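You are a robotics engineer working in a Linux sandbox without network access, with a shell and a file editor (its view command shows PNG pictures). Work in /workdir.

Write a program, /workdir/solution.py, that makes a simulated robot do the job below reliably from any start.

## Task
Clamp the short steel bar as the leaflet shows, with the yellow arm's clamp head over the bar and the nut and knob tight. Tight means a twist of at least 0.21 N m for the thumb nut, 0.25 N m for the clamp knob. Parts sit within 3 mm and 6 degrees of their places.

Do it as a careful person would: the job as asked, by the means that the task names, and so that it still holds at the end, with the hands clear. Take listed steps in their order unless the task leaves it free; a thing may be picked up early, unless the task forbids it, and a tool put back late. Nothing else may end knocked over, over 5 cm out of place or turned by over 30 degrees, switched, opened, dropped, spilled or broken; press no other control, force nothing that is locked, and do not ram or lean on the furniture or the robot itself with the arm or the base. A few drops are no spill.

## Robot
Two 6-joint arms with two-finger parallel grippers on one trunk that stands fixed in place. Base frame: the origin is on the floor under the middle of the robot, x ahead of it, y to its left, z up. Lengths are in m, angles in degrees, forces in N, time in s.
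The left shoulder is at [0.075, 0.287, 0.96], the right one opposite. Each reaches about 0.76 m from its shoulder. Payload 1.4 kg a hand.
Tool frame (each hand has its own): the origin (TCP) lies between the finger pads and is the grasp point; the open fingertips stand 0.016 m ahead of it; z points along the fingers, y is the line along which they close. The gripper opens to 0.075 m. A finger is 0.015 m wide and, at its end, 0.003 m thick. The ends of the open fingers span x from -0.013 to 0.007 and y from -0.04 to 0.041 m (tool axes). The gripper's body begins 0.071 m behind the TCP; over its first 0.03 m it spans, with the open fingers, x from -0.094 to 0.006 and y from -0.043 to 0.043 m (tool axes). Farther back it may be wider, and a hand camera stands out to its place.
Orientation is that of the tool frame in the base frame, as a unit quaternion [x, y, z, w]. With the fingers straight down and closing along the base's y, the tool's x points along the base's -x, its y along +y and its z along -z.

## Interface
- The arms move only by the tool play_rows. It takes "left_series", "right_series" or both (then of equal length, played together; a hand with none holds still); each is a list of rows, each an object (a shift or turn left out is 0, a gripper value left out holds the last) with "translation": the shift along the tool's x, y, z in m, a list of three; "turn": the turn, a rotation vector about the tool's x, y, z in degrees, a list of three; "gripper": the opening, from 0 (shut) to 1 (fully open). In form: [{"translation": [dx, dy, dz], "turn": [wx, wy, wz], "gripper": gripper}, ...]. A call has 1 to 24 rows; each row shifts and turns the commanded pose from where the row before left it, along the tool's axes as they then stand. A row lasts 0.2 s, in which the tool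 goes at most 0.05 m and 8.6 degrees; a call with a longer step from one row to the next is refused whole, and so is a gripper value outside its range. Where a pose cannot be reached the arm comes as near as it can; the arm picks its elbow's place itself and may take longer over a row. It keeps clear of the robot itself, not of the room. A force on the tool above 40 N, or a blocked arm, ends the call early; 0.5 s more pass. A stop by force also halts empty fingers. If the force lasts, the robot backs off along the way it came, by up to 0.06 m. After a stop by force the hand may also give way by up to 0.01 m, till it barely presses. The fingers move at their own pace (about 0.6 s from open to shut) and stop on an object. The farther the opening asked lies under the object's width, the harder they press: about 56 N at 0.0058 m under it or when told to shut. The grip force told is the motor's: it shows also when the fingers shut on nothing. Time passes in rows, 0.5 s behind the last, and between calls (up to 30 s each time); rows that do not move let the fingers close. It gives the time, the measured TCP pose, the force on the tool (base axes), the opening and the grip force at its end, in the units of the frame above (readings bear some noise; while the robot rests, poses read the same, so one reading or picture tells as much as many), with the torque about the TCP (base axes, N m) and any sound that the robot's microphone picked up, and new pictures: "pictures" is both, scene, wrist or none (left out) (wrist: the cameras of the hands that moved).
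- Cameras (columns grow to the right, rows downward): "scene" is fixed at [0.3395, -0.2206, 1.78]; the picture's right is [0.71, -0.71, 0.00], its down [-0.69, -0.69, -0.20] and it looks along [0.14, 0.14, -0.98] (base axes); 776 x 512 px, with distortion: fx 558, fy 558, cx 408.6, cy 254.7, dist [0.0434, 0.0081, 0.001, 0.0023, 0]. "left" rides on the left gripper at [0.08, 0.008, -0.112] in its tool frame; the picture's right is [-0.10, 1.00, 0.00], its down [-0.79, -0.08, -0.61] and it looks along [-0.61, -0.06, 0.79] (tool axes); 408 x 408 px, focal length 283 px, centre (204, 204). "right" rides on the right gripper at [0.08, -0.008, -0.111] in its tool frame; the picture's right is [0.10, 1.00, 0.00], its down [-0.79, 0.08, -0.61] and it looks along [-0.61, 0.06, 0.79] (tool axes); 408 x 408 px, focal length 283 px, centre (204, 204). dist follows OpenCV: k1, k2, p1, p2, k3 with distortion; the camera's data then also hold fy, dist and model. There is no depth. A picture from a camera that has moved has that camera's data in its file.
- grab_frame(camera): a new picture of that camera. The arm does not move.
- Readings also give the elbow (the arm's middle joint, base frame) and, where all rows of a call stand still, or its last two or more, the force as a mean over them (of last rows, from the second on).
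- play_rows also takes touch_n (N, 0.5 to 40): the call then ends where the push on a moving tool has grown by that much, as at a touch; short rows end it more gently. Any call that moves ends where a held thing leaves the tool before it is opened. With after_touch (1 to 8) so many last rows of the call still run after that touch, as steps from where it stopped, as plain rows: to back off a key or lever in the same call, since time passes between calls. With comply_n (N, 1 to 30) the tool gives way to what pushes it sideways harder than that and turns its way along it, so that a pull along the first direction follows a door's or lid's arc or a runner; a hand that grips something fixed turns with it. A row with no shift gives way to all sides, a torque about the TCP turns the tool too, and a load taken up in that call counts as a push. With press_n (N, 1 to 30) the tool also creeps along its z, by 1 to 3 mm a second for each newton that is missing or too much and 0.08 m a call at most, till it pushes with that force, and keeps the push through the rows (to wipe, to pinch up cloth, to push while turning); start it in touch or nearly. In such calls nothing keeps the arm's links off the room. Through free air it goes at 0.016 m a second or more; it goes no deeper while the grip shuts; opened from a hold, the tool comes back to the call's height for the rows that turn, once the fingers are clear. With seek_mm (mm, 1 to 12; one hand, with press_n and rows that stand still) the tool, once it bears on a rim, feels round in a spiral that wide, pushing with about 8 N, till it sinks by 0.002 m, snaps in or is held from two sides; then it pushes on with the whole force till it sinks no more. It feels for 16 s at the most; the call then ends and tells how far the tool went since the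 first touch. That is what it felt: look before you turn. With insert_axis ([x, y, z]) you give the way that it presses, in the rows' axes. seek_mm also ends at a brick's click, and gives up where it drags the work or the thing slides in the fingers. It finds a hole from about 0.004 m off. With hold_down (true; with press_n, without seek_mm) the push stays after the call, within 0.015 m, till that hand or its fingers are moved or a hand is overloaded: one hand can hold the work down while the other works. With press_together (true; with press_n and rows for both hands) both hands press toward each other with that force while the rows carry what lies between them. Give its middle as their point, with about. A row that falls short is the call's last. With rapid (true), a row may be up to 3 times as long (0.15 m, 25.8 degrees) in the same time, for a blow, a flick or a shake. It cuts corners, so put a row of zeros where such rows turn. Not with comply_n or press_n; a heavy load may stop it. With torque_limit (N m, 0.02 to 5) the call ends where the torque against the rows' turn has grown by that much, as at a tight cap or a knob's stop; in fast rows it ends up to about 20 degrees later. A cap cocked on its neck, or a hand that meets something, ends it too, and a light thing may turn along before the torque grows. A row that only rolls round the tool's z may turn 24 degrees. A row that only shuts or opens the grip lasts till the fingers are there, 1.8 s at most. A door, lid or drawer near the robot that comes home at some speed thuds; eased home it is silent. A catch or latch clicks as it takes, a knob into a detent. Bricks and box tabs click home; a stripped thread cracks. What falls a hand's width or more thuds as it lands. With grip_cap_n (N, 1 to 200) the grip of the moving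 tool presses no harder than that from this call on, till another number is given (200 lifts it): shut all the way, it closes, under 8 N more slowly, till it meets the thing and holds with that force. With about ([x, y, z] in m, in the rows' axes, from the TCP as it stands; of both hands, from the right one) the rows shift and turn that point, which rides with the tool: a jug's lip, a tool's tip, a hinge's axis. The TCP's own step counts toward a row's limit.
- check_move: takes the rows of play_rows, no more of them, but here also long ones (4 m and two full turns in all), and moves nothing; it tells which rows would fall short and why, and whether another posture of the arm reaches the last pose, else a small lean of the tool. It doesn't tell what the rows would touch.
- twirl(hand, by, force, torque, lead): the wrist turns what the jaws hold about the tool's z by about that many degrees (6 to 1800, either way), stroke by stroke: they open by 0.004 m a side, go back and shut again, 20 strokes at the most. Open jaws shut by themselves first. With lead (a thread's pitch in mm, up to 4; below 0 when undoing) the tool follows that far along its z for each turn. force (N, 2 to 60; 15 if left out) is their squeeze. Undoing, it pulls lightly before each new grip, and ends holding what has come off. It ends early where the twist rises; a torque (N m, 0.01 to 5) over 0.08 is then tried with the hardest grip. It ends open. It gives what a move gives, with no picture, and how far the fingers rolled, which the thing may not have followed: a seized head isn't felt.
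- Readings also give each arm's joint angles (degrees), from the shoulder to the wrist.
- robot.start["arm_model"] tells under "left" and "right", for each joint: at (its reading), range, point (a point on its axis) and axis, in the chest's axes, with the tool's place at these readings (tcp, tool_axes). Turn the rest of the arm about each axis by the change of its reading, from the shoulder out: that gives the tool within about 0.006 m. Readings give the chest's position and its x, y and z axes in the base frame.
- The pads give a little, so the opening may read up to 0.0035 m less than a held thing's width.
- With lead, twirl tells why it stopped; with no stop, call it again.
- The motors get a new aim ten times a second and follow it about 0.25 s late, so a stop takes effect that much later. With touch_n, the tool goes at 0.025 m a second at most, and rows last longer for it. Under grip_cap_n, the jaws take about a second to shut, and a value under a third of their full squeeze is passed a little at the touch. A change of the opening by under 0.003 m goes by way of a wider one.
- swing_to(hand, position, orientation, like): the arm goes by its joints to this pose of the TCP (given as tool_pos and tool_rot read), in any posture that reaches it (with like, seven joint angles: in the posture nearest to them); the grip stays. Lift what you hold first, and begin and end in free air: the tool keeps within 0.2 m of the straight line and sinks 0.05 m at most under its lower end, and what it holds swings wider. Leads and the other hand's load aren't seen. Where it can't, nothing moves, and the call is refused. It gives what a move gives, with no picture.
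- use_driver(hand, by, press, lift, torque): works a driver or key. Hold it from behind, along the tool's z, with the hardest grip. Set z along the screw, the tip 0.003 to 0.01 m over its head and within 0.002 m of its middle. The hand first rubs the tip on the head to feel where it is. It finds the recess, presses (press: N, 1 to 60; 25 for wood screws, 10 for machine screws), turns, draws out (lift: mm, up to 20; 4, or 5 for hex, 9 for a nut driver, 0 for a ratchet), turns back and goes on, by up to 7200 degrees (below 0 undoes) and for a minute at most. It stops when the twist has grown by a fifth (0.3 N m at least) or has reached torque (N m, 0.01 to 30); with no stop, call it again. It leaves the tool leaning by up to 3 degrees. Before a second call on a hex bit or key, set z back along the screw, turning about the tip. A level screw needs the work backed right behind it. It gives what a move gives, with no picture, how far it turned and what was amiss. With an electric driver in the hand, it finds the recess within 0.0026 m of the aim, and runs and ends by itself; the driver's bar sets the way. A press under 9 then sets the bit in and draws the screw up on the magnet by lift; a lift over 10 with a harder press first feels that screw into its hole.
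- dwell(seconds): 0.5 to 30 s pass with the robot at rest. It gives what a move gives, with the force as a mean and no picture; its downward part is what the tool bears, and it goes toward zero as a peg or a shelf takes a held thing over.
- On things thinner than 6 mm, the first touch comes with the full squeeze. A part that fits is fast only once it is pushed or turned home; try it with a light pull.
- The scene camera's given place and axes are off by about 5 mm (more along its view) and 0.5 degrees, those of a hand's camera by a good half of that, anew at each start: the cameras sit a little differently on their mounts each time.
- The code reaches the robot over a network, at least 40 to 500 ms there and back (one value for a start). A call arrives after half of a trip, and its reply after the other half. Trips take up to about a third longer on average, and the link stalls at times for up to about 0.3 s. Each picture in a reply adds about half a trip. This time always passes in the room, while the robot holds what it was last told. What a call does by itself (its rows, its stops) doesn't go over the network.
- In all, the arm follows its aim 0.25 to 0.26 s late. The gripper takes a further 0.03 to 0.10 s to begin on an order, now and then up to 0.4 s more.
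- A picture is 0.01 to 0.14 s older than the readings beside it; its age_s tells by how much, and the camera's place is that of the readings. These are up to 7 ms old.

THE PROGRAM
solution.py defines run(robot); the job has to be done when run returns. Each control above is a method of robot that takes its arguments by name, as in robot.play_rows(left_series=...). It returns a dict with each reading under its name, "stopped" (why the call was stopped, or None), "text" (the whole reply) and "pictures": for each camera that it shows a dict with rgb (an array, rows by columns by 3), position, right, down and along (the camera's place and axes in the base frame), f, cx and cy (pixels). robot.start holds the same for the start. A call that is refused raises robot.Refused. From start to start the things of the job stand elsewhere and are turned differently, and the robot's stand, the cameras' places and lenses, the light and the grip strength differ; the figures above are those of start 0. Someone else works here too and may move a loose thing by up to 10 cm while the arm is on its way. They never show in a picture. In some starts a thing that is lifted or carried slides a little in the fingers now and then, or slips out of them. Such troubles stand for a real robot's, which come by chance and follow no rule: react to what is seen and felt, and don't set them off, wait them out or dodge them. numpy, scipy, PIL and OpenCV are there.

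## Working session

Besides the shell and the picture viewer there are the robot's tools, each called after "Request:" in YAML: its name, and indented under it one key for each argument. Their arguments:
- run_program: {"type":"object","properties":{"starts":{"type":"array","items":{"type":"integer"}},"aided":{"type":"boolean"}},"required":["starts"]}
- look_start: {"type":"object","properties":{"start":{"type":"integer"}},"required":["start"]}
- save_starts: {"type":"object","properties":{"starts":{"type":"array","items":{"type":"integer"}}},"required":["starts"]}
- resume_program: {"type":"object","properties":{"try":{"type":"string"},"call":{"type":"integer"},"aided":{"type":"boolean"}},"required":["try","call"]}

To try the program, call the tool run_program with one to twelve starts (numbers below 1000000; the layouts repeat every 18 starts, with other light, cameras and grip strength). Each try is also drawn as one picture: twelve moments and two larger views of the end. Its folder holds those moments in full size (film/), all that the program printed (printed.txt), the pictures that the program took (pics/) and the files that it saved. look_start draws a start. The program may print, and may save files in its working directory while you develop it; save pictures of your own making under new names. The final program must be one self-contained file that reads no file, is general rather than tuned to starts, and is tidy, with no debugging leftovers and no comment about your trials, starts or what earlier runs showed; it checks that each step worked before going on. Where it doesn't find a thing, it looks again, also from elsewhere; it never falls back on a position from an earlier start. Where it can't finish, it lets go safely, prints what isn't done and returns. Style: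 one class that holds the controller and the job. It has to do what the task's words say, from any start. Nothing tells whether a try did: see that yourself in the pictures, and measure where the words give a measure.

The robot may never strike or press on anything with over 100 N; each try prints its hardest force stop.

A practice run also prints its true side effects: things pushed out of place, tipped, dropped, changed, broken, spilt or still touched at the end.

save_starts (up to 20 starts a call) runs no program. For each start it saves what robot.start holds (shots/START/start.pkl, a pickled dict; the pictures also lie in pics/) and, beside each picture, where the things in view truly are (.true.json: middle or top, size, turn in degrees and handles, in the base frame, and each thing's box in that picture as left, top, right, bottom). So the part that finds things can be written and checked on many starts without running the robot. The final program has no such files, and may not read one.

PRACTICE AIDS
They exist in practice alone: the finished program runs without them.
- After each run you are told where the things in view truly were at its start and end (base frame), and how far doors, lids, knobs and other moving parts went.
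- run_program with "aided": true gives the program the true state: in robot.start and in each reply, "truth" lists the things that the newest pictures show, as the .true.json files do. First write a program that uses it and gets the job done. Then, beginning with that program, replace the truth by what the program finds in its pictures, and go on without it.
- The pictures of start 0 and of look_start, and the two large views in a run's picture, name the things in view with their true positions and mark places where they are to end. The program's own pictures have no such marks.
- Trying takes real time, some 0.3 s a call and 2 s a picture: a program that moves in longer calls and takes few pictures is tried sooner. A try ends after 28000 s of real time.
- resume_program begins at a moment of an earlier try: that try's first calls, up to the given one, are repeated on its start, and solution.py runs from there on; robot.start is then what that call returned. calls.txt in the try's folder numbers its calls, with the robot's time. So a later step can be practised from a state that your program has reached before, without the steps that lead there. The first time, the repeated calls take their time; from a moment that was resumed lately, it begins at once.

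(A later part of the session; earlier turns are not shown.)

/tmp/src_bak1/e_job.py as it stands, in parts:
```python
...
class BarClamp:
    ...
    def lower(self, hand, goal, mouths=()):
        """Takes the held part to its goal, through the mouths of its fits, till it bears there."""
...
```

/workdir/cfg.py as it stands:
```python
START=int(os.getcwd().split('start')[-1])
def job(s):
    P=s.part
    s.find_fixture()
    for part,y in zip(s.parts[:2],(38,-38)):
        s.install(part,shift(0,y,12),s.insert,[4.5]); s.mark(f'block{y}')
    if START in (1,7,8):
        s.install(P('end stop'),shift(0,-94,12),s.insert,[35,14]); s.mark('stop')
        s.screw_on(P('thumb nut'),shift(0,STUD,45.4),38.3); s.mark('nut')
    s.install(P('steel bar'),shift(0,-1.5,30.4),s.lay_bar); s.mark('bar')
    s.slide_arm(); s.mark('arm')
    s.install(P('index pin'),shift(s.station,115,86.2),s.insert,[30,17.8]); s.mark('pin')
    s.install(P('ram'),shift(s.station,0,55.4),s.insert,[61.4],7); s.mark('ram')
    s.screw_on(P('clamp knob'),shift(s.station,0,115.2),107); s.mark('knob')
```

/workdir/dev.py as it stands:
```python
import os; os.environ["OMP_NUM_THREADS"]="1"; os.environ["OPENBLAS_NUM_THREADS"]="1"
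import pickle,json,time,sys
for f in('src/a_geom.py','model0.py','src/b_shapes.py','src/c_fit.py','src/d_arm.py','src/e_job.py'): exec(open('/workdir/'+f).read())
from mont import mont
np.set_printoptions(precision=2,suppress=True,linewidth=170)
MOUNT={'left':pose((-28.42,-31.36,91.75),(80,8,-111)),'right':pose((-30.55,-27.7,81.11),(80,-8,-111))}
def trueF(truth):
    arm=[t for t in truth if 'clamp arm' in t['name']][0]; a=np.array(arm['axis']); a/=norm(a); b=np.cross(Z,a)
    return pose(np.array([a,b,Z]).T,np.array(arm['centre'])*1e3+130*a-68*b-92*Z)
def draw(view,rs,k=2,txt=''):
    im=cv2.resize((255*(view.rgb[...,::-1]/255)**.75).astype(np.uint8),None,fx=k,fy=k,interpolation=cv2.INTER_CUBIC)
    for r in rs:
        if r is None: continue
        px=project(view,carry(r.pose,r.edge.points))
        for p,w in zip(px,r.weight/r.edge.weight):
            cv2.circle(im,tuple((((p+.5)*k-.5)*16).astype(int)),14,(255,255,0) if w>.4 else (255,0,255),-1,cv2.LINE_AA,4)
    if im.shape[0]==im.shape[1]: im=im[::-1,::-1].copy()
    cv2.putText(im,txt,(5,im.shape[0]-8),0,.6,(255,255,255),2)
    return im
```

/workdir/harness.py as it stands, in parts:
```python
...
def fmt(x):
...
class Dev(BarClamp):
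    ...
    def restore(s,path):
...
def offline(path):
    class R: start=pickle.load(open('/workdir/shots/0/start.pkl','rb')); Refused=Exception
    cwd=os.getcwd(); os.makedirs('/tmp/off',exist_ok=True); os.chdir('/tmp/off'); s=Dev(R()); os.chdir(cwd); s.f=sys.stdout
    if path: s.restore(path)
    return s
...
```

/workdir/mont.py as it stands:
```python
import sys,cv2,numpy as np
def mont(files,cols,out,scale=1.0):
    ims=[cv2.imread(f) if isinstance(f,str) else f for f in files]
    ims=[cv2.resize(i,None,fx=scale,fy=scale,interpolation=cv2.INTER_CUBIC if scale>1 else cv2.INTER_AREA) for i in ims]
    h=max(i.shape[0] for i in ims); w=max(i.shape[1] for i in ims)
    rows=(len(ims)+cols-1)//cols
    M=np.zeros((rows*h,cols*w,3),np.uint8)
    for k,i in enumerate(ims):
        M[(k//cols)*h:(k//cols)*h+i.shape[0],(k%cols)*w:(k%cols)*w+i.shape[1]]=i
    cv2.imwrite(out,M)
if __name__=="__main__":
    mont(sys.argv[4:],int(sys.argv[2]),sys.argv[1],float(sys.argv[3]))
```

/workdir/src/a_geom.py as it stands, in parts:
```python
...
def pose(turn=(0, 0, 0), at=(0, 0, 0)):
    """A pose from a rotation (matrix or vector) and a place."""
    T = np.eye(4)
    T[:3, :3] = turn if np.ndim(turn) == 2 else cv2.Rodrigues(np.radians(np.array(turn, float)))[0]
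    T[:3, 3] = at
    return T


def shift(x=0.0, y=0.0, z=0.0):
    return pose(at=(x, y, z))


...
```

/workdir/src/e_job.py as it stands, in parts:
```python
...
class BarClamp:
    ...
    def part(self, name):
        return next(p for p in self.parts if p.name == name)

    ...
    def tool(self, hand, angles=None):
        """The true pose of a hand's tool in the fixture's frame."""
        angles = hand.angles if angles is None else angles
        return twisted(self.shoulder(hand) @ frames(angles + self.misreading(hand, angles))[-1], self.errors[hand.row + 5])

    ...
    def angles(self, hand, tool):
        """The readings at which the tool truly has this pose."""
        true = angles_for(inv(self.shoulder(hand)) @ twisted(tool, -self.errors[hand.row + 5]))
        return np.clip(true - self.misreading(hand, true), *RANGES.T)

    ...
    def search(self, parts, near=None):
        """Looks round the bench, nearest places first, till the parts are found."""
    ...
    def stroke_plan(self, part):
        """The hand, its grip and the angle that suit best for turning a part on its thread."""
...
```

```bash
cd /workdir && P="CHECKPOINT|sits|scrub|pick False|Dropped|slipped" W=150 ./sm 4 | sed 's/ clock/ t/; s/ cpu/ c/' | cut -c1-140; D=runs/032_start0 W=200 ./o ">start_thread" 75 | grep -v "fix fit\|head pan\|grip_cap"
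```

```text
== /workdir/runs/032_start0
scrub True 0 steps @17 depth 2.1 [-0.5 -0.6  1. ]
sits True @23 fit(0.67 99) [-1.5 -0.3  0.1 -0.1  0.  -0.2] true [-0.6 37.6 27. ] y0 t0 err [0.6 0.4 0.2]
CK block38 call 23 t 48.2 c 12
scrub False 6 steps @53 depth 2.1 [ 1.4 -0.9  2.4]
scrub False 6 steps @71 depth 2.1 [ 0.8 -0.2  2.6]
scrub True 0 steps @84 depth 2.1 [-0.1 -0.3  1.6]
sits True @89 fit(0.55 76) [ 0.8 -2.1 -0.2  1.2  0.4 -1. ] true [ -0.6 -38.8  27. ] y-180 t0 err [0.6 0.8 0.2]
CK block-38 call 89 t 144.2 c 20
sits True @120 fit(0.66 77) [0.5 1.3 0.  0.  1.7 0.6] true [ 0.1 -2.7 42. ] y0 t9 err [-0.1  1.2  0.9]
CK bar call 120 t 193.0 c 29
CK arm call 136 t 221.8 c 38
scrub True 1 steps @164 depth 27.6 [-0.1  0.1 25. ]
scrub True 0 steps @165 depth 15.4 [-0.2  0.7  9.6]
sits True @170 fit(0.48 33) [ 2.3  0.  -0.2  0.1 -0.3 -0.3] true [  0.1 116.1 111. ] y50 t0 err [ 0.2 -1.1  0.2]
CK pin call 170 t 280.4 c 48
scrub True 0 steps @220 depth 59.0 [ 0.4  0.5 56.9]
sits True @225 fit(0.66 24) [ 0.8 -0.5  0.1  0.2 -0.2  0.3] true [ 0.1  0.1 91. ] y40 t0 err [ 0.2 -0.1  0.4]
CK ram call 225 t 365.2 c 61
scrub True 2 steps @250 depth 0.3 [0.1 1.7 0.2]
sits True @256 fit(0.46 53) [-0.8  0.6 -1.1 -0.5  0.1 -2.3] true [  0.1   0.1 127. ] y-43 t0 err [ 0.2 -0.1  1.8]
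CK end call 528 t 949.0 c 105
== /workdir/runs/032_start6
scrub True 0 steps @19 depth 2.1 [ 0.  -0.7  0.7]
sits True @24 fit(0.64 65) [-0.1 -0.3 -0.3 -1.2  0.1  0.4] true [-0.6 39.  27. ] y0 t0 err [ 0.6 -1.   0.2]
CK block38 call 24 t 41.8 c 12
scrub True 0 steps @42 depth 2.1 [ 0.6  0.6 -0.6]
sits True @47 fit(0.66 83) [-0.4 -0.1  0.2 -0.5 -0.7  0.4] true [  0.1 -38.1  27. ] y0 t0 err [-0.1  0.1  0.2]
CK block-38 call 47 t 83.0 c 19
sits True @80 fit(0.63 73) [0.3 0.8 0.  0.2 1.7 0.5] true [ 0.1 -2.7 43. ] y0 t4 err [-0.1  1.2 -0.1]
CK bar call 80 t 132.5 c 27
CK arm call 96 t 160.2 c 35
scrub True 0 steps @116 depth 27.6 [ 0.1  0.2 24.7]
scrub True 0 steps @117 depth 15.4 [ 0.2 -0.  11.6]
sits True @122 fit(0.48 33) [ 1.3  0.3  0.4  0.3 -0.3  0. ] true [  0.8 116.8 111. ] y49 t0 err [ 0.2 -1.8  0.2]
CK pin call 122 t 205.5 c 43
scrub True 0 steps @145 depth 59.0 [ 0.1  0.1 54.7]
sits True @150 fit(0.57 21) [1.3 0.4 0.1 0.5 0.2 0.1] true [ 0.1  0.1 91. ] y30 t1 err [ 0.9 -0.1  0.4]
CK ram call 150 t 251.2 c 51
scrub True 3 steps @177 depth 0.3 [-0.3  0.4  0.2]
sits True @183 fit(0.47 54) [ 0.6  0.8  0.  -0.6 -0.2 -2.5] true [  0.8   0.8 127. ] y94 t0 err [ 0.2 -0.8  1.8]
CK knob call 379 t 692.9 c 90
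CK end call 379 t 692.9 c 90
== /workdir/runs/032_start7
scrub True 4 steps @28 depth 2.1 [0.8 0.8 0.7]
sits True @33 fit(0.60 61) [ 0.3  0.1 -0.4 -1.1  0.3  0.4] true [-0.6 39.  27. ] y-180 t0 err [ 0.6 -1.   0.2]
CK block38 call 33 t 59.4 c 11
<pick False 2.6s
scrub True 0 steps @80 depth 2.1 [ 0.3 -0.8  1.1]
sits True @88 fit(0.67 99) [-1.5 -0.2  0.2 -0.1  0.2  0.3] true [  0.8 -37.4  27. ] y0 t0 err [-0.8 -0.6  0.2]
CK block-38 call 88 t 171.3 c 31
scrub True 0 steps @111 depth 32.6 [ 1.1  0.7 30.8]
scrub True 0 steps @112 depth 11.6 [-0.3  0.2  5.8]
sits True @117 fit(0.64 106) [ 0.   0.2  0.2 -0.7 -0.5  0.1] true [  0.8 -92.5  25. ] y0 t0 err [-0.8 -1.5  0. ]
CK stop call 117 t 224.7 c 40
CK end call 119 t 233.2 c 47
== /workdir/runs/032_start8
<pick False 1.6s
scrub True 4 steps @34 depth 2.1 [-2.5 -0.5  1.5]
sits True @42 fit(0.63 63) [-0.2 -0.5 -0.9 -0.8  0.2  0.2] true [-0.6 39.  27. ] y-180 t0 err [ 0.6 -1.   0.2]
CK block38 call 42 t 89.0 c 22
<pick False 1.7s
scrub True 0 steps @65 depth 2.1 [0.3 0.1 0.4]
sits True @70 fit(0.64 80) [ 0.3 -1.5 -0.   0.1  0.4 -0.7] true [  0.1 -38.1  27. ] y-180 t0 err [-0.1  0.1  0.2]
CK block-38 call 70 t 145.8 c 30
scrub False 6 steps @126 depth 32.6 [ 0.3 -1.7 34.7]
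scrub False 6 steps @143 depth 32.6 [ 0.8 -1.3 34.8]
scrub True 0 steps @154 depth 32.6 [-0.1 -1.3 25. ]
scrub True 0 steps @155 depth 11.6 [-0.  -0.   4.4]
sits True @160 fit(0.63 103) [-0.3  0.1  0.7  0.1 -0.4  0.5] true [ -1.3 -93.2  25. ] y1 t0 err [ 1.3 -0.8  0. ]
CK stop call 160 t 290.1 c 51
scrub True 4 steps @187 depth 0.3 [0.  1.5 0.2]
sits True @193 fit(0.50 32) [ 0.1 -0.5  0.1  0.3 -0.2 -0. ] true [  -0.6 -109.5   53. ] y155 t0 err [ 0.6 -0.5 -0.1]
CK nut call 286 t 620.8 c 81
sits True @312 fit(0.63 65) [0.8 0.7 0.1 0.  0.8 1.4] true [-0.6 -0.6 43. ] y0 t4 err [ 0.6 -0.9 -0.1]
CK bar call 312 t 661.9 c 90
CK arm call 359 t 727.0 c 111
scrub True 5 steps @391 depth 27.6 [ 1.   0.9 27.6]
scrub True 1 steps @393 depth 15.4 [ 0.4  0.5 13.8]
sits True @398 fit(0.42 28) [ 1.9 -0.6  0.2 -0.1 -0.2 -0.2] true [  0.8 115.4 111. ] y20 t0 err [-0.4 -0.4  0.2]
CK pin call 398 t 783.7 c 116
scrub True 1 steps @450 depth 59.0 [ 1.1 -0.5 53.4]
sits True @455 fit(0.59 22) [ 0.9  0.8 -0.1 -0.2 -0.2  0.3] true [ 0.1  0.1 91. ] y59 t0 err [ 0.3 -0.1  0.4]
CK ram call 455 t 874.3 c 131
scrub True 5 steps @489 depth 0.3 [-2.2  1.8 -0.2]
sits True @495 fit(0.42 49) [ 0.1  0.6 -1.  -0.1  0.1 -2. ] true [ -0.6   0.8 127. ] y23 t0 err [ 1.  -0.8  1.8]
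CK end call 855 t 1546.7 c 167
runs/032_start0
  >start_thread right <0.3 0.0 115.2 y-160 t0> @243
   travel @244 right <2.4 -6.3 172.6 y-70 t39> True
    load <-0.2 -1.5 144.5 y-160 t0> inhand [-1.4  0.2 -0.  -0.2 -1.1  1.8] w37.9 true [  0.1  -2.7 158. ] y36 t1 err [-0.3  1.2  0.1]
   >poise right <0.3 0.0 119.2 y-160 t0> @244
    settle True @247 [-0.9  0.3 -0. ]
     load <0.1 -0.2 119.4 y-160 t0> inhand [-1.3  0.1 -0.  -0.2 -1.   1.8] w37.9 true [  0.8  -2.  133. ] y37 t1 err [-0.8  1.8  0.1]
    settle True @248 [-0.4 -0.2  0.2]
   scrub True 2 steps @250 depth 0.3 [0.1 1.7 0.2]
  <start_thread True 2.2s
  sits True @256 fit(0.46 53) [-0.8  0.6 -1.1 -0.5  0.1 -2.3] true [  0.1   0.1 127. ] y-43 t0 err [ 0.2 -0.1  1.8]
 <install None 6.6s
 >tighten clamp knob 107 @256
  >stroke_plan clamp knob @256
  <stroke_plan rec 2.6s
  >reach right <4.9 -2.6 135.4 y-30 t30> 60 @256
   travel @257 right <4.9 -2.6 180.4 y-30 t30> True
   settle False @266 [ 5.3 18.6 12. ]
  gauge @268 [  0.3   0.  115.2] -> [  0.3   0.  113.4]  true [  0.1   0.1 127. ] y-43 t0 err [ 0.2 -0.1  0.1]
  settle False @271 [ 3.3 11.4 23.7]
  #273 play_rows {'torque_limit': 0.2} <-2.3 1.9 156.2 y180 t31> F [-4.2 -3.5  4.1] w0.0  
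  gauge @275 [  0.3   0.  113.4] -> [  0.3   0.  114.1]  true [  0.1   0.1 127. ] y45 t0 err [ 0.2 -0.1  0.8]
  settle True @276 [-1.4  0.2  0.4]
  #278 play_rows {'torque_limit': 0.2} <-4.5 -1.0 130.8 y180 t29> F [-4.7 -4.  -0.4] w38.4  
  gauge @280 [  0.3   0.  114.1] -> [  0.3   0.  113.7]  true [  0.1   0.1 127. ] y-105 t0 err [ 0.2 -0.1  0.3]
  settle True @280 [-1.7  0.6  0.4]
  #282 play_rows {'torque_limit': 0.2} <-2.9 -1.3 129.0 y180 t29> F [-11.8  -9.9   0. ] w38.3  
  gauge @284 [  0.3   0.  113.7] -> [  0.3   0.  113.1]  true [  0.1   0.1 126. ] y105 t0 err [ 0.2 -0.1  0.7]
  settle False @287 [-0.7  0.4 -4. ]
  #289 play_rows {'torque_limit': 0.2} <-5.3 -1.6 127.1 y-180 t29> F [-8.4 -8.1  1. ] w38.6  
  gauge @291 [  0.3   0.  113.1] -> [  0.3   0.  112.4]  true [  0.1   0.1 125. ] y-45 t0 err [ 0.2 -0.1  1.1]
  settle True @291 [-0.6  0.4 -0.2]
  #293 play_rows {'torque_limit': 0.2} <-4.0 -1.1 132.7 y-180 t30> F [-2.5 -3.9 -0.1] w38.4  
  gauge @295 [  0.3   0.  112.4] -> [  0.3   0.  111.9]  true [  0.1   0.1 125. ] y166 t0 err [ 0.2 -0.1  0.6]
  settle True @295 [0.6 0.4 0.2]
  #297 play_rows {'torque_limit': 0.2} <-4.4 -1.2 127.0 y-180 t29> F [-1.4 -1.9 -3.7] w38.6  
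  gauge @299 [  0.3   0.  111.9] -> [  0.3   0.  111.1]  true [  0.1   0.1 124. ] y16 t0 err [ 0.2 -0.1  0.8]
  settle True @299 [-1.8  0.8 -0.7]
  #301 play_rows {'torque_limit': 0.2} <-2.9 -0.9 130.4 y-180 t30> F [-12.3 -10.5  -0.8] w38.6  
  gauge @303 [  0.3   0.  111.1] -> [  0.3   0.  110.5]  true [  0.1   0.1 124. ] y-135 t0 err [ 0.2 -0.1  0.1]
  settle True @306 [ 0.1  0.2 -0.2]
  #308 play_rows {'torque_limit': 0.2} <-6.6 -1.2 121.2 y-180 t29> F [-8.  -7.6  0.1] w38.4  
  gauge @310 [  0.3   0.  110.5] -> [  0.3   0.  109.6]  true [  0.1   0.1 123. ] y75 t0 err [ 0.2 -0.1  0.2]
  settle True @312 [ 0.   0.9 -1.2]
  #314 play_rows {'torque_limit': 0.2} <-5.6 -1.1 127.1 y-180 t29> F [-8.4 -6.9  0.7] w38.4  
```

```bash
cd /workdir && cat > tq <<'EOF'
#!/bin/bash
# tq run from to : force/moment of calls
python3 - "$@" <<'PY'
import re,sys,json
d,a,b=sys.argv[1],int(sys.argv[2]),int(sys.argv[3])
for t in ('\n'+open(f'/workdir/runs/{d}/replies.txt').read()).split('\n# ')[1:]:
    n=int(t.split()[0])
    if a<=n<=b:
        head=t.split('\n')[0]; h='left' if 'left' in head[:60] else 'right'
        g=lambda k:(re.search(h+k+r': (.*)',t) or [0,'-'])[1].replace(' ','')
        opt=re.sub(r'"pictures": "\w+"','',head[head.rfind('}]')+2:])[:40] if len(head)<2990 else '..'
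        st=' '.join(l for l in t.split('\n')[1:] if l.strip() and not l.strip().startswith(('clock','left','right','chest','head')) and 'picture' not in l.lower())[:110]
        print(n,head.split()[1][:5],head.count('turn'),opt.strip(' ,}'),g('_tool_pos'),'F',g('_wrist_force'),'M',g('_moment'),g('_width'),'q',g('_joint angles') if len(sys.argv)>4 else '',st)
PY
EOF
chmod +x tq; ./tq 032_start0 257 267 q; grep -n "gauge\|torque_limit\|cinch" runs/032_start0/out.txt | tail -42 | head -26| cut -c1-170
```

```text
257 play_ 19 .. [0.5618,-0.0535,0.9274] F [-3.7,-0.6,-0.5] M [0.09,-0.27,0.01] 0.0598 q [21.7,64.3,0.0,19.7,79.7,60.8,-83.0] 
258 play_ 5  [0.5582,-0.0536,0.9076] F [-5.3,-2.6,1.8] M [-0.03,-0.02,-0.04] 0.0596 q [21.9,65.8,0.0,20.8,79.5,60.8,-82.8] 
259 play_ 3  [0.5625,-0.0509,0.9091] F [-0.5,0.2,2.4] M [-0.1,0.04,-0.11] 0.0596 q [21.9,67.0,0.0,18.4,79.7,60.6,-82.8] 
260 play_ 3  [0.5585,-0.0521,0.9076] F [-2.3,1.0,1.8] M [0.18,-0.4,-0.04] 0.0594 q [21.8,66.5,0.0,19.5,80.1,60.0,-83.5] 
261 play_ 3  [0.5555,-0.0529,0.9064] F [5.8,2.8,4.5] M [-0.1,0.21,-0.1] 0.0596 q [21.8,65.8,0.0,21.1,79.9,60.1,-83.0] 
262 play_ 3  [0.552,-0.0545,0.9046] F [-3.1,-1.3,2.8] M [0.01,0.04,-0.02] 0.0593 q [21.8,63.9,0.0,25.1,78.4,60.0,-83.1] 
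263 play_ 3  [0.5508,-0.055,0.9046] F [6.6,2.1,7.2] M [-0.12,0.28,0.0] 0.0593 q [21.8,64.6,0.0,23.8,79.5,60.0,-83.1] 
264 play_ 3  [0.55,-0.0548,0.9041] F [-2.6,-1.1,4.6] M [-0.02,0.15,0.01] 0.0593 q [21.8,64.3,0.0,24.5,79.2,60.0,-83.1] 
265 play_ 3  [0.5491,-0.055,0.9044] F [2.1,0.3,5.7] M [0.02,0.16,0.02] 0.0593 q [21.9,65.1,0.0,22.6,80.6,60.0,-83.1] 
266 play_ 3  [0.5482,-0.0559,0.9036] F [0.8,0.2,6.8] M [0.0,0.15,-0.02] 0.0593 q [21.8,64.2,0.0,24.6,79.7,59.9,-83.2] 
398:  gauge @346 [  0.3   0.  107.4] -> [  0.3   0.  107.4]  true [  0.1   0.1 120. ] y-171 t0 err [ 0.2 -0.1  1.1]
401:  #351 play_rows {'torque_limit': 0.2} <5.7 -5.3 130.5 y-38 t30> F [-9.9 -2.8 -0.1] w38.5 stopped in row 3 (right hand): the torque grew by the amount asked; the comm
405:  gauge @354 [  0.3   0.  107.4] -> [  0.3   0.  107. ]  true [  0.1   0.1 120. ] y-173 t0 err [ 0.2 -0.1  0.7]
408:  >cinch right @355
409:  <cinch False 0.1s
412:  gauge @368 [  0.3   0.  107. ] -> [  0.3   0.  107.2]  true [  0.1   0.1 120. ] y-179 t0 err [ 0.2 -0.1  0.8]
415:  #373 play_rows {'torque_limit': 0.2} <4.9 -3.8 129.4 y-32 t30> F [-13.5  -4.2   0.4] w39.2 stopped in row 3 (right hand): the torque grew by the amount asked; the c
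419:  gauge @376 [  0.3   0.  107.2] -> [  0.3   0.  107. ]  true [  0.1   0.1 120. ] y-180 t0 err [ 0.2 -0.1  0.7]
422:  >cinch right @377
423:  <cinch False 0.1s
426:  gauge @390 [  0.3   0.  107. ] -> [  0.3   0.  107.4]  true [  0.1   0.1 120. ] y175 t0 err [ 0.2 -0.1  1.1]
429:  #393 play_rows {'torque_limit': 0.2} <5.0 -3.8 127.7 y-31 t30> F [-12.3  -3.5  -1.9] w39.4 stopped in row 2 (right hand): the torque grew by the amount asked; the c
433:  gauge @396 [  0.3   0.  107.4] -> [  0.3   0.  107.3]  true [  0.1   0.1 120. ] y174 t0 err [ 0.2 -0.1  1. ]
436:  >cinch right @397
437:  <cinch False 0.1s
440:  gauge @410 [  0.3   0.  107.3] -> [  0.3   0.  107.4]  true [  0.1   0.1 120. ] y167 t0 err [ 0.2 -0.1  1. ]
443:  #415 play_rows {'torque_limit': 0.2} <5.3 -3.9 127.8 y-31 t30> F [-10.8  -4.    0.2] w38.5 stopped in row 2 (right hand): the torque grew by the amount asked; the c
447:  gauge @418 [  0.3   0.  107.4] -> [  0.3   0.  107.2]  true [  0.1   0.1 120. ] y165 t0 err [ 0.2 -0.1  0.9]
450:  >cinch right @419
451:  <cinch False 0.1s
454:  gauge @432 [  0.3   0.  107.2] -> [  0.3   0.  107.5]  true [  0.1   0.1 120. ] y162 t0 err [ 0.2 -0.1  1.2]
457:  #436 play_rows {'torque_limit': 0.2} <5.0 -4.6 123.7 y-34 t30> F [-14.5  -5.2   0.1] w38.4 stopped in row 3 (right hand): the torque grew by the amount asked; the c
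461:  gauge @439 [  0.3   0.  107.5] -> [  0.3   0.  106.9]  true [  0.1   0.1 120. ] y160 t0 err [ 0.2 -0.1  0.5]
464:  >cinch right @440
465:  <cinch False 0.1s
468:  gauge @453 [  0.3   0.  106.9] -> [  0.3   0.  107.1]  true [  0.1   0.1 120. ] y156 t0 err [ 0.2 -0.1  0.7]
```

```bash
cd /workdir && ./tq 032_start0 349 367 | cut -c1-150; echo; ./tq 032_start6 362 377 | cut -c1-150; grep "stopped in" runs/032_start0/out.txt | head -1 | cut -c100-500; D=runs/032_start0 ./m 2 0.6 257 268
```

```text
349 play_ 3  [0.5277,-0.066,0.8697] F [0.6,-0.4,-0.2] M [-0.03,-0.06,0.01] 0.0602 q  
350 play_ 0 "grip_cap_n": 15 [0.5285,-0.0658,0.8737] F [-9.4,-2.7,-0.2] M [-0.01,-0.04,-0.05] 0.0393 q  
351 play_ 19 .. [0.5276,-0.0678,0.8733] F [-9.9,-2.8,-0.1] M [0.06,0.02,-0.1] 0.0385 q  stopped in row 3 (right hand): the torque grew by the amount a
352 swing 0 52 swing_to {"hand": "right", "position" [0.5283,-0.0681,0.8739] F [5.2,1.5,1.9] M [-0.03,0.02,0.03] 0.0385 q  
353 play_ 0 "grip_cap_n": 200 [0.5282,-0.0676,0.8738] F [4.7,1.5,1.2] M [-0.04,0.04,0.03] 0.0604 q  
354 play_ 3  [0.5285,-0.0665,0.8708] F [-8.9,-2.8,-1.6] M [-0.04,-0.03,-0.03] 0.0604 q  
355 play_ 0 "grip_cap_n": 200 [0.5295,-0.0664,0.8712] F [8.6,2.8,3.7] M [-0.16,0.06,-0.07] 0.0386 q  
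356 play_ 3  [0.5293,-0.0679,0.8712] F [-10.0,-4.4,-3.5] M [0.28,-0.61,0.05] 0.0386 q  
357 play_ 3  [0.5299,-0.0678,0.8712] F [7.1,1.3,1.5] M [0.18,-0.64,0.14] 0.0386 q  
358 play_ 3  [0.5296,-0.0682,0.8709] F [-10.7,-3.1,-2.7] M [0.39,-0.81,0.09] 0.0386 q  
359 play_ 3  [0.5301,-0.0682,0.8711] F [-0.1,0.1,-0.1] M [0.32,-0.85,0.24] 0.0386 q  
360 play_ 3  [0.53,-0.0685,0.8708] F [-9.4,-3.0,-2.7] M [0.43,-1.01,0.27] 0.0386 q  
361 play_ 3  [0.5303,-0.0685,0.871] F [6.4,1.9,1.3] M [0.4,-1.07,0.26] 0.0386 q  
362 play_ 3  [0.5303,-0.0687,0.8709] F [4.1,1.2,0.6] M [0.4,-0.99,0.29] 0.0386 q  
363 play_ 3  [0.5298,-0.0689,0.8705] F [-10.6,-3.1,-3.9] M [0.53,-1.21,0.27] 0.0387 q  
364 play_ 3  [0.5302,-0.0691,0.8706] F [4.6,1.8,1.5] M [0.32,-1.15,0.27] 0.0386 q  
365 play_ 3  [0.5298,-0.0695,0.8699] F [-10.9,-3.3,-3.4] M [0.5,-1.42,0.28] 0.0387 q  
366 play_ 3  [0.5303,-0.0695,0.87] F [5.4,2.0,1.7] M [0.48,-1.4,0.33] 0.0388 q  
367 play_ 0 "grip_cap_n": 200 [0.5292,-0.0772,0.869] F [5.1,1.9,0.5] M [0.04,-0.03,0.06] 0.0596 q  

362 play_ 0 "grip_cap_n": 15 [0.4937,-0.0366,0.8648] F [-5.2,-2.4,0.5] M [0.19,-0.14,0.03] 0.0392 q  
363 play_ 19 .. [0.4941,-0.0369,0.8646] F [-9.9,-3.4,0.0] M [-0.02,0.19,-0.13] 0.0392 q  stopped in row 2 (right hand): the torque grew by the amount 
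364 swing 0 64 swing_to {"hand": "right", "position" [0.4942,-0.037,0.8648] F [-0.5,0.2,-0.1] M [-0.11,0.33,0.08] 0.0392 q  
365 play_ 0 "grip_cap_n": 200 [0.4942,-0.037,0.8647] F [0.1,-0.1,-0.8] M [0.04,0.01,0.03] 0.0604 q  
366 play_ 1  [0.4936,-0.037,0.8671] F [-8.8,-4.1,-1.2] M [-0.06,-0.08,-0.05] 0.0604 q  
367 play_ 0 "grip_cap_n": 200 [0.4939,-0.0364,0.8672] F [1.5,-0.2,2.3] M [-0.11,0.08,0.01] 0.0383 q  
368 play_ 3  [0.4947,-0.0379,0.8673] F [-2.8,-0.3,-0.7] M [0.06,-0.19,0.18] 0.0383 q  
369 play_ 3  [0.4949,-0.0381,0.8674] F [1.2,0.9,1.1] M [0.21,-0.6,0.2] 0.0383 q  
370 play_ 3  [0.4949,-0.0382,0.8674] F [5.9,2.5,2.0] M [0.23,-0.64,0.23] 0.0383 q  
371 play_ 3  [0.495,-0.0383,0.8673] F [-0.6,1.5,-0.1] M [0.26,-0.85,0.24] 0.0383 q  
372 play_ 3  [0.4951,-0.0384,0.8673] F [0.9,0.3,0.3] M [0.31,-0.99,0.24] 0.0383 q  
373 play_ 3  [0.4952,-0.0384,0.8673] F [-11.7,-4.5,-3.7] M [0.35,-1.18,0.29] 0.0383 q  
374 play_ 3  [0.4952,-0.0383,0.8673] F [-5.0,0.4,-1.3] M [0.37,-1.24,0.29] 0.0383 q  
375 play_ 3  [0.4952,-0.0384,0.8673] F [-0.2,0.6,0.2] M [0.33,-1.08,0.53] 0.0383 q  
376 play_ 3  [0.4952,-0.0384,0.8673] F [-2.1,-0.1,-1.1] M [0.32,-1.0,0.75] 0.0384 q  
377 play_ 1  [0.495,-0.0377,0.8674] F [1.7,0.0,-0.2] M [0.09,-0.29,-0.01] 0.0384 q  
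 row 22 (right hand): the torque grew by the amount asked; the commanded pose is now the measured one stopped in row 22 (right hand): the torque grew by the amount asked; the commanded pose is now the measured one
```

View /workdir/v/a.png

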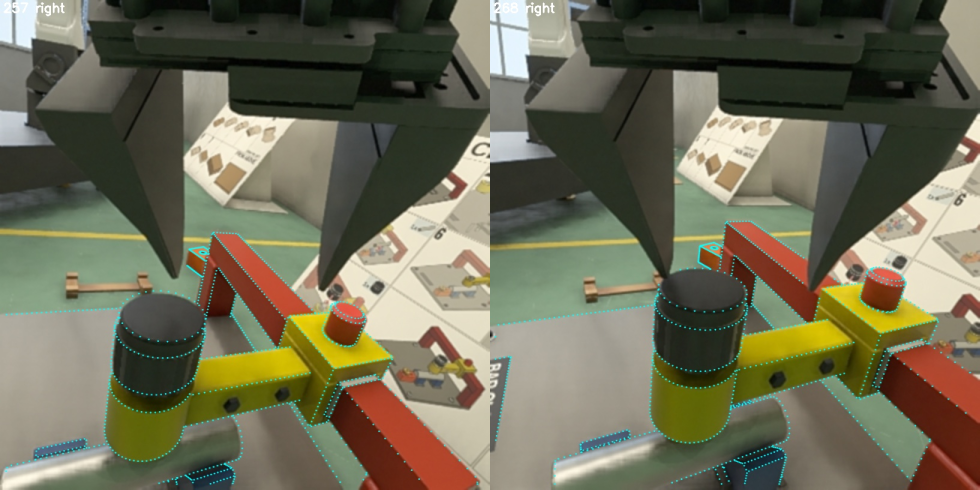

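```bash
cd /workdir && grep -A5 "travel @257" runs/032_start0/out.txt | cut -c1-150; python3 - <<'EOF'
from harness import *
s=offline(None); s.log=lambda *a:None
for n in (256,257,268,275):
    s.restore(f'runs/032_start0/ck/v0{n}r.pkl'); h=s.hands[1]
    print(n,'q',h.angles,'aim',h.aim,'tool',fmt(s.tool(h)),'zeros',s.errors[h.row])
p=s.part('clamp knob'); s.restore(f'runs/032_start0/ck/v0256r.pkl'); st=s.stroke_plan(p); print(st.sweep,st.cost)
for r in (45,14,0):
    T=shift(z=r)@p.pose@st.tool; q=s.angles(h,T); print(r,q,fmt(s.tool(h,q)))
EOF
```

```text
   travel @257 right <4.9 -2.6 180.4 y-30 t30> True
    fix fit(0.57 237) tool moved [-1.7 -5.2 -1.7]
   settle False @266 [ 5.3 18.6 12. ]
    fix fit(0.56 241) tool moved [1.9 2.  1.1]
   fix fit(0.61 272) tool moved [ 0.4 -0.2 -0.3]
  gauge @268 [  0.3   0.  115.2] -> [  0.3   0.  113.4]  true [  0.1   0.1 127. ] y-43 t0 err [ 0.2 -0.1  0.1]
256 q [33.53 36.15 58.75 54.46 28.25 40.76] aim [ 21.6   67.96  -0.59  99.51 -29.52 -83.17] tool <-4.6 -2.3 186.1 y-150 t39> zeros [-0.87  0.79  0.18  1.87 -0.94  0.58]
257 q [ 21.59  64.71   5.2   93.88 -29.21 -83.13] aim [ 21.59  71.07  -0.09  99.51 -29.49 -83.02] tool <17.2 25.4 181.3 y-24 t33> zeros [-1.01  0.84 -0.5   2.59 -0.94  0.58]
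268 q [ 21.66  61.81  15.62  92.37 -29.99 -82.87] aim [ 21.97  63.13  19.83  92.32 -28.79 -83.15] tool <9.3 10.3 159.6 y-28 t32> zeros [-0.95  0.94 -0.41  2.4  -1.05  0.52]
275 q [ 22.02  62.03  20.93  90.99 -28.84 -82.61] aim [ 21.47  62.09  20.17  91.87 -29.25 -83.31] tool <2.4 -1.5 132.2 y-30 t30> zeros [-0.98  0.93 -0.39  2.39 -1.06  0.51]
150 3.265622422981693
45 [ 21.82  67.19   0.    99.   -29.18 -82.87] <15.5 21.8 180.9 y-26 t32>
14 [ 21.84  61.96  17.08  94.61 -29.18 -82.85] <4.9 -2.7 149.4 y-30 t30>
0 [ 21.85  60.7   22.74  90.22 -29.18 -82.83] <4.9 -2.7 135.4 y-30 t30>
```

```bash
cd /workdir && grep -B6 "<pick False" runs/032_start[78]/out.txt | cut -d- -f2- | grep -v "fix fit\|head pan" | cut -c1-160; D=runs/032_start0 W=140 ./o "plan ram" 30 | grep -v "fix fit\|head pan" | grep "settle\|plan move\|= ram"; grep "gauge" runs/032_start0/out.txt | tail -19 | grep -o " y[-0-9]* " | tr -d '\n'; echo;  grep "gauge" runs/032_start8/out.txt | tail -32 | grep -o " y[-0-9]* " | tr -d '\n'; R=runs/032_start6/ck; python3 zoom.py 0,-55,42 5 50 $R/v0080?.pkl $R/v0077?.pkl
```

```text
  travel @35 right <-274.6 -104.8 71.0 y-130 t20> True
   sight_fixture False @35 0.4s
    = vee block <-277.6 -100.2 0.0 y50 t0> sh0.56 cov0.83 sc0.00 true [-283.4 -115.1   15. ] y50 t0 err [ 5.8 14.9  0.2]
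  settle True @37 [ 0.1 -0.3  0.2]
  track vee block False @38 0.3s
runs/032_start7/out.txt: <pick False 2.6s
-
 <plan move(left lean20 w25 cost15.6 to<0.0 38.0 12.0 y0 t0> direct) 2.6s
 >pick vee block move(left lean20 w25 cost15.6 to<0.0 38.0 12.0 y0 t0> direct) @5
    travel @6 right <103.4 -470.2 287.1 y-158 t8> True
  travel @7 left <-253.0 176.7 70.0 y-64 t20> True
   sight_fixture False @7 0.1s
  track vee block False @7 0.3s
runs/032_start8/out.txt: <pick False 1.6s
-
    travel @43 left <-465.5 99.5 287.4 y-111 t9> True
  travel @44 right <-239.6 -113.6 70.0 y-1 t20> True
   sight_fixture False @44 0.1s
   track vee block False @44 0.2s
    = vee block <-352.7 -78.7 0.0 y-2 t0> sh0.46 cov0.93 sc2.23 true [-349.2  -76.2   15. ] y-2 t0 err [-3.5 -2.4  0.2]
    = vee block <-352.0 -78.9 0.0 y-2 t0> sh0.47 cov0.91 sc0.00 true [-349.2  -76.2   15. ] y-2 t0 err [-2.8 -2.6  0.2]
runs/032_start8/out.txt: <pick False 1.7s
 <plan move(right lean40 w14 cost9.6 to<145.0 -85.0 0.0 y140 t0> relay) 2.1s
    = ram <215.8 0.3 -0.0 y0 t0> sh0.38 cov0.36 sc0.00 true [215.1   0.1  36. ] y0 t0 err [ 0.7  0.2 -0. ]
  settle True @174 [-0.4  0.5 -1.2]
    = ram <215.9 -0.0 -0.0 y0 t0> sh0.38 cov0.42 sc0.00 true [215.1   0.1  36. ] y0 t0 err [ 0.8 -0.1 -0. ]
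  settle True @182 [-0.8  0.1 -0. ]
    = ram <215.5 0.1 -0.0 y0 t0> sh0.41 cov0.47 sc0.00 true [215.1   0.1  36. ] y0 t0 err [ 0.4 -0.1 -0. ]
  settle True @183 [-0.5 -0.2 -0.1]
   settle True @188 [-0.3 -1.   1.5]
   settle True @191 [-0.6 -0.3  0.2]
   = ram <146.2 -83.3 0.0 y140 t0> sh0.38 cov0.18 sc0.00 true [144.4 -84.7  36. ] y0 t0 err [1.8 1.5 0. ]
 y-14  y-163  y-171  y-173  y-179  y-180  y175  y174  y167  y165  y162  y160  y156  y158  y155  y156  y148  y148  y144 
 y153  y35  y-83  y158  y37  y-82  y158  y38  y-41  y-42  y-45  y-48  y-71  y-72  y-71  y-72  y-71  y-73  y-72  y-74  y-74  y-76  y-76  y-77  y-77  y-79  y-79  y-81  y-81  y-83  y-83  y-85 
```

View /workdir/v/a.png

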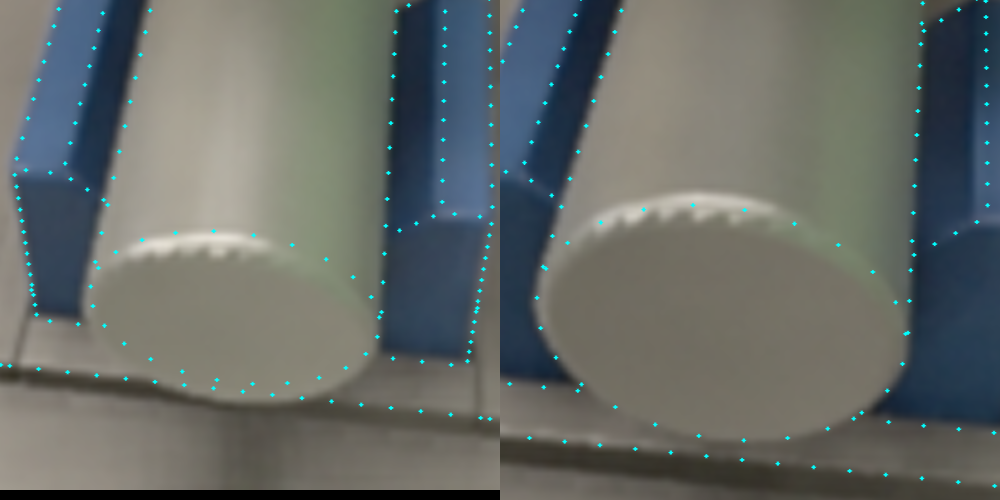

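```bash
cd /workdir && python3 mont.py v/a.png 4 0.45 runs/032_start7/dbg/0035*.jpg runs/032_start7/dbg/0038*.jpg runs/032_start8/dbg/0007*.jpg runs/032_start8/dbg/0010*.jpg; grep "= vee\|plan move" runs/032_start8/out.txt | head -8 | cut -c1-150;  grep "= vee\|plan move" runs/032_start7/out.txt | sed -n '1,3p;8,16p' | cut -c1-150
```

```text
     = vee block <-257.7 -113.2 0.0 y-1 t0> sh0.62 cov0.92 sc2.49 true [-258.  -112.3   15. ] y-1 t0 err [ 0.2 -0.9  0.2]
     = vee block <-260.9 193.1 0.0 y116 t0> sh0.60 cov0.76 sc1.93 true [-245.3  188.9   15. ] y172 t0 err [-15.6   4.2   0.2]
 <plan move(left lean20 w25 cost15.6 to<0.0 38.0 12.0 y0 t0> direct) 2.6s
     = vee block <-244.9 188.5 0.0 y172 t0> sh0.58 cov0.99 sc2.55 true [-245.3  188.9   15. ] y172 t0 err [ 0.4 -0.4  0.2]
 <plan move(left lean20 w25 cost17.3 to<0.0 38.0 12.0 y0 t0> direct) 1.5s
    = vee block <-244.3 188.2 0.0 y172 t0> sh0.59 cov0.98 sc0.00 true [-245.3  188.9   15. ] y172 t0 err [ 1.  -0.7  0.2]
    = vee block <-244.4 188.3 0.0 y172 t0> sh0.65 cov0.98 sc0.00 true [-245.3  188.9   15. ] y172 t0 err [ 0.8 -0.7  0.2]
    = vee block <-244.0 188.3 0.0 y172 t0> sh0.62 cov0.96 sc0.00 true [-245.3  188.9   15. ] y172 t0 err [ 1.2 -0.7  0.2]
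     = vee block <-284.4 -116.6 0.0 y50 t0> sh0.71 cov0.98 sc2.66 true [-283.4 -115.1   15. ] y50 t0 err [-1.  -1.4  0.2]
     = vee block <-334.2 -28.0 0.0 y141 t0> sh0.57 cov0.93 sc2.46 true [-332.2  -26.8   15. ] y141 t0 err [-2.  -1.3  0.2]
 <plan move(left lean20 w25 cost5.3 to<0.0 38.0 12.0 y0 t0> direct) 0.1s
    = vee block <-277.6 -100.2 0.0 y50 t0> sh0.56 cov0.83 sc0.00 true [-283.4 -115.1   15. ] y50 t0 err [ 5.8 14.9  0.2]
     = vee block <-283.7 -116.0 0.0 y50 t0> sh0.64 cov0.93 sc2.53 true [-283.4 -115.1   15. ] y50 t0 err [-0.2 -0.8  0.2]
 <plan move(left lean-10 w25 cost5.7 to<-135.0 -75.0 12.0 y0 t0> relay) 3.1s
    = vee block <-284.1 -116.2 0.0 y50 t0> sh0.48 cov0.87 sc0.00 true [-283.4 -115.1   15. ] y50 t0 err [-0.6 -1.1  0.2]
    = vee block <-284.0 -116.3 0.0 y50 t0> sh0.46 cov0.88 sc0.00 true [-283.4 -115.1   15. ] y50 t0 err [-0.6 -1.2  0.2]
    = vee block <-284.3 -115.9 0.0 y50 t0> sh0.44 cov0.91 sc0.00 true [-283.4 -115.1   15. ] y50 t0 err [-0.8 -0.7  0.2]
   = vee block <-132.6 -74.9 12.0 y-0 t0> sh0.65 cov0.94 sc0.00 true [-132.1  -74.1   27. ] y0 t0 err [-0.5 -0.8  0.2]
 <plan move(right lean20 w45 cost1.6 to<0.0 -38.0 12.0 y180 t0> direct) 0.2s
    = vee block <-132.6 -74.9 12.0 y-0 t0> sh0.73 cov0.99 sc0.00 true [-132.1  -74.1   27. ] y0 t0 err [-0.5 -0.8  0.2]
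```

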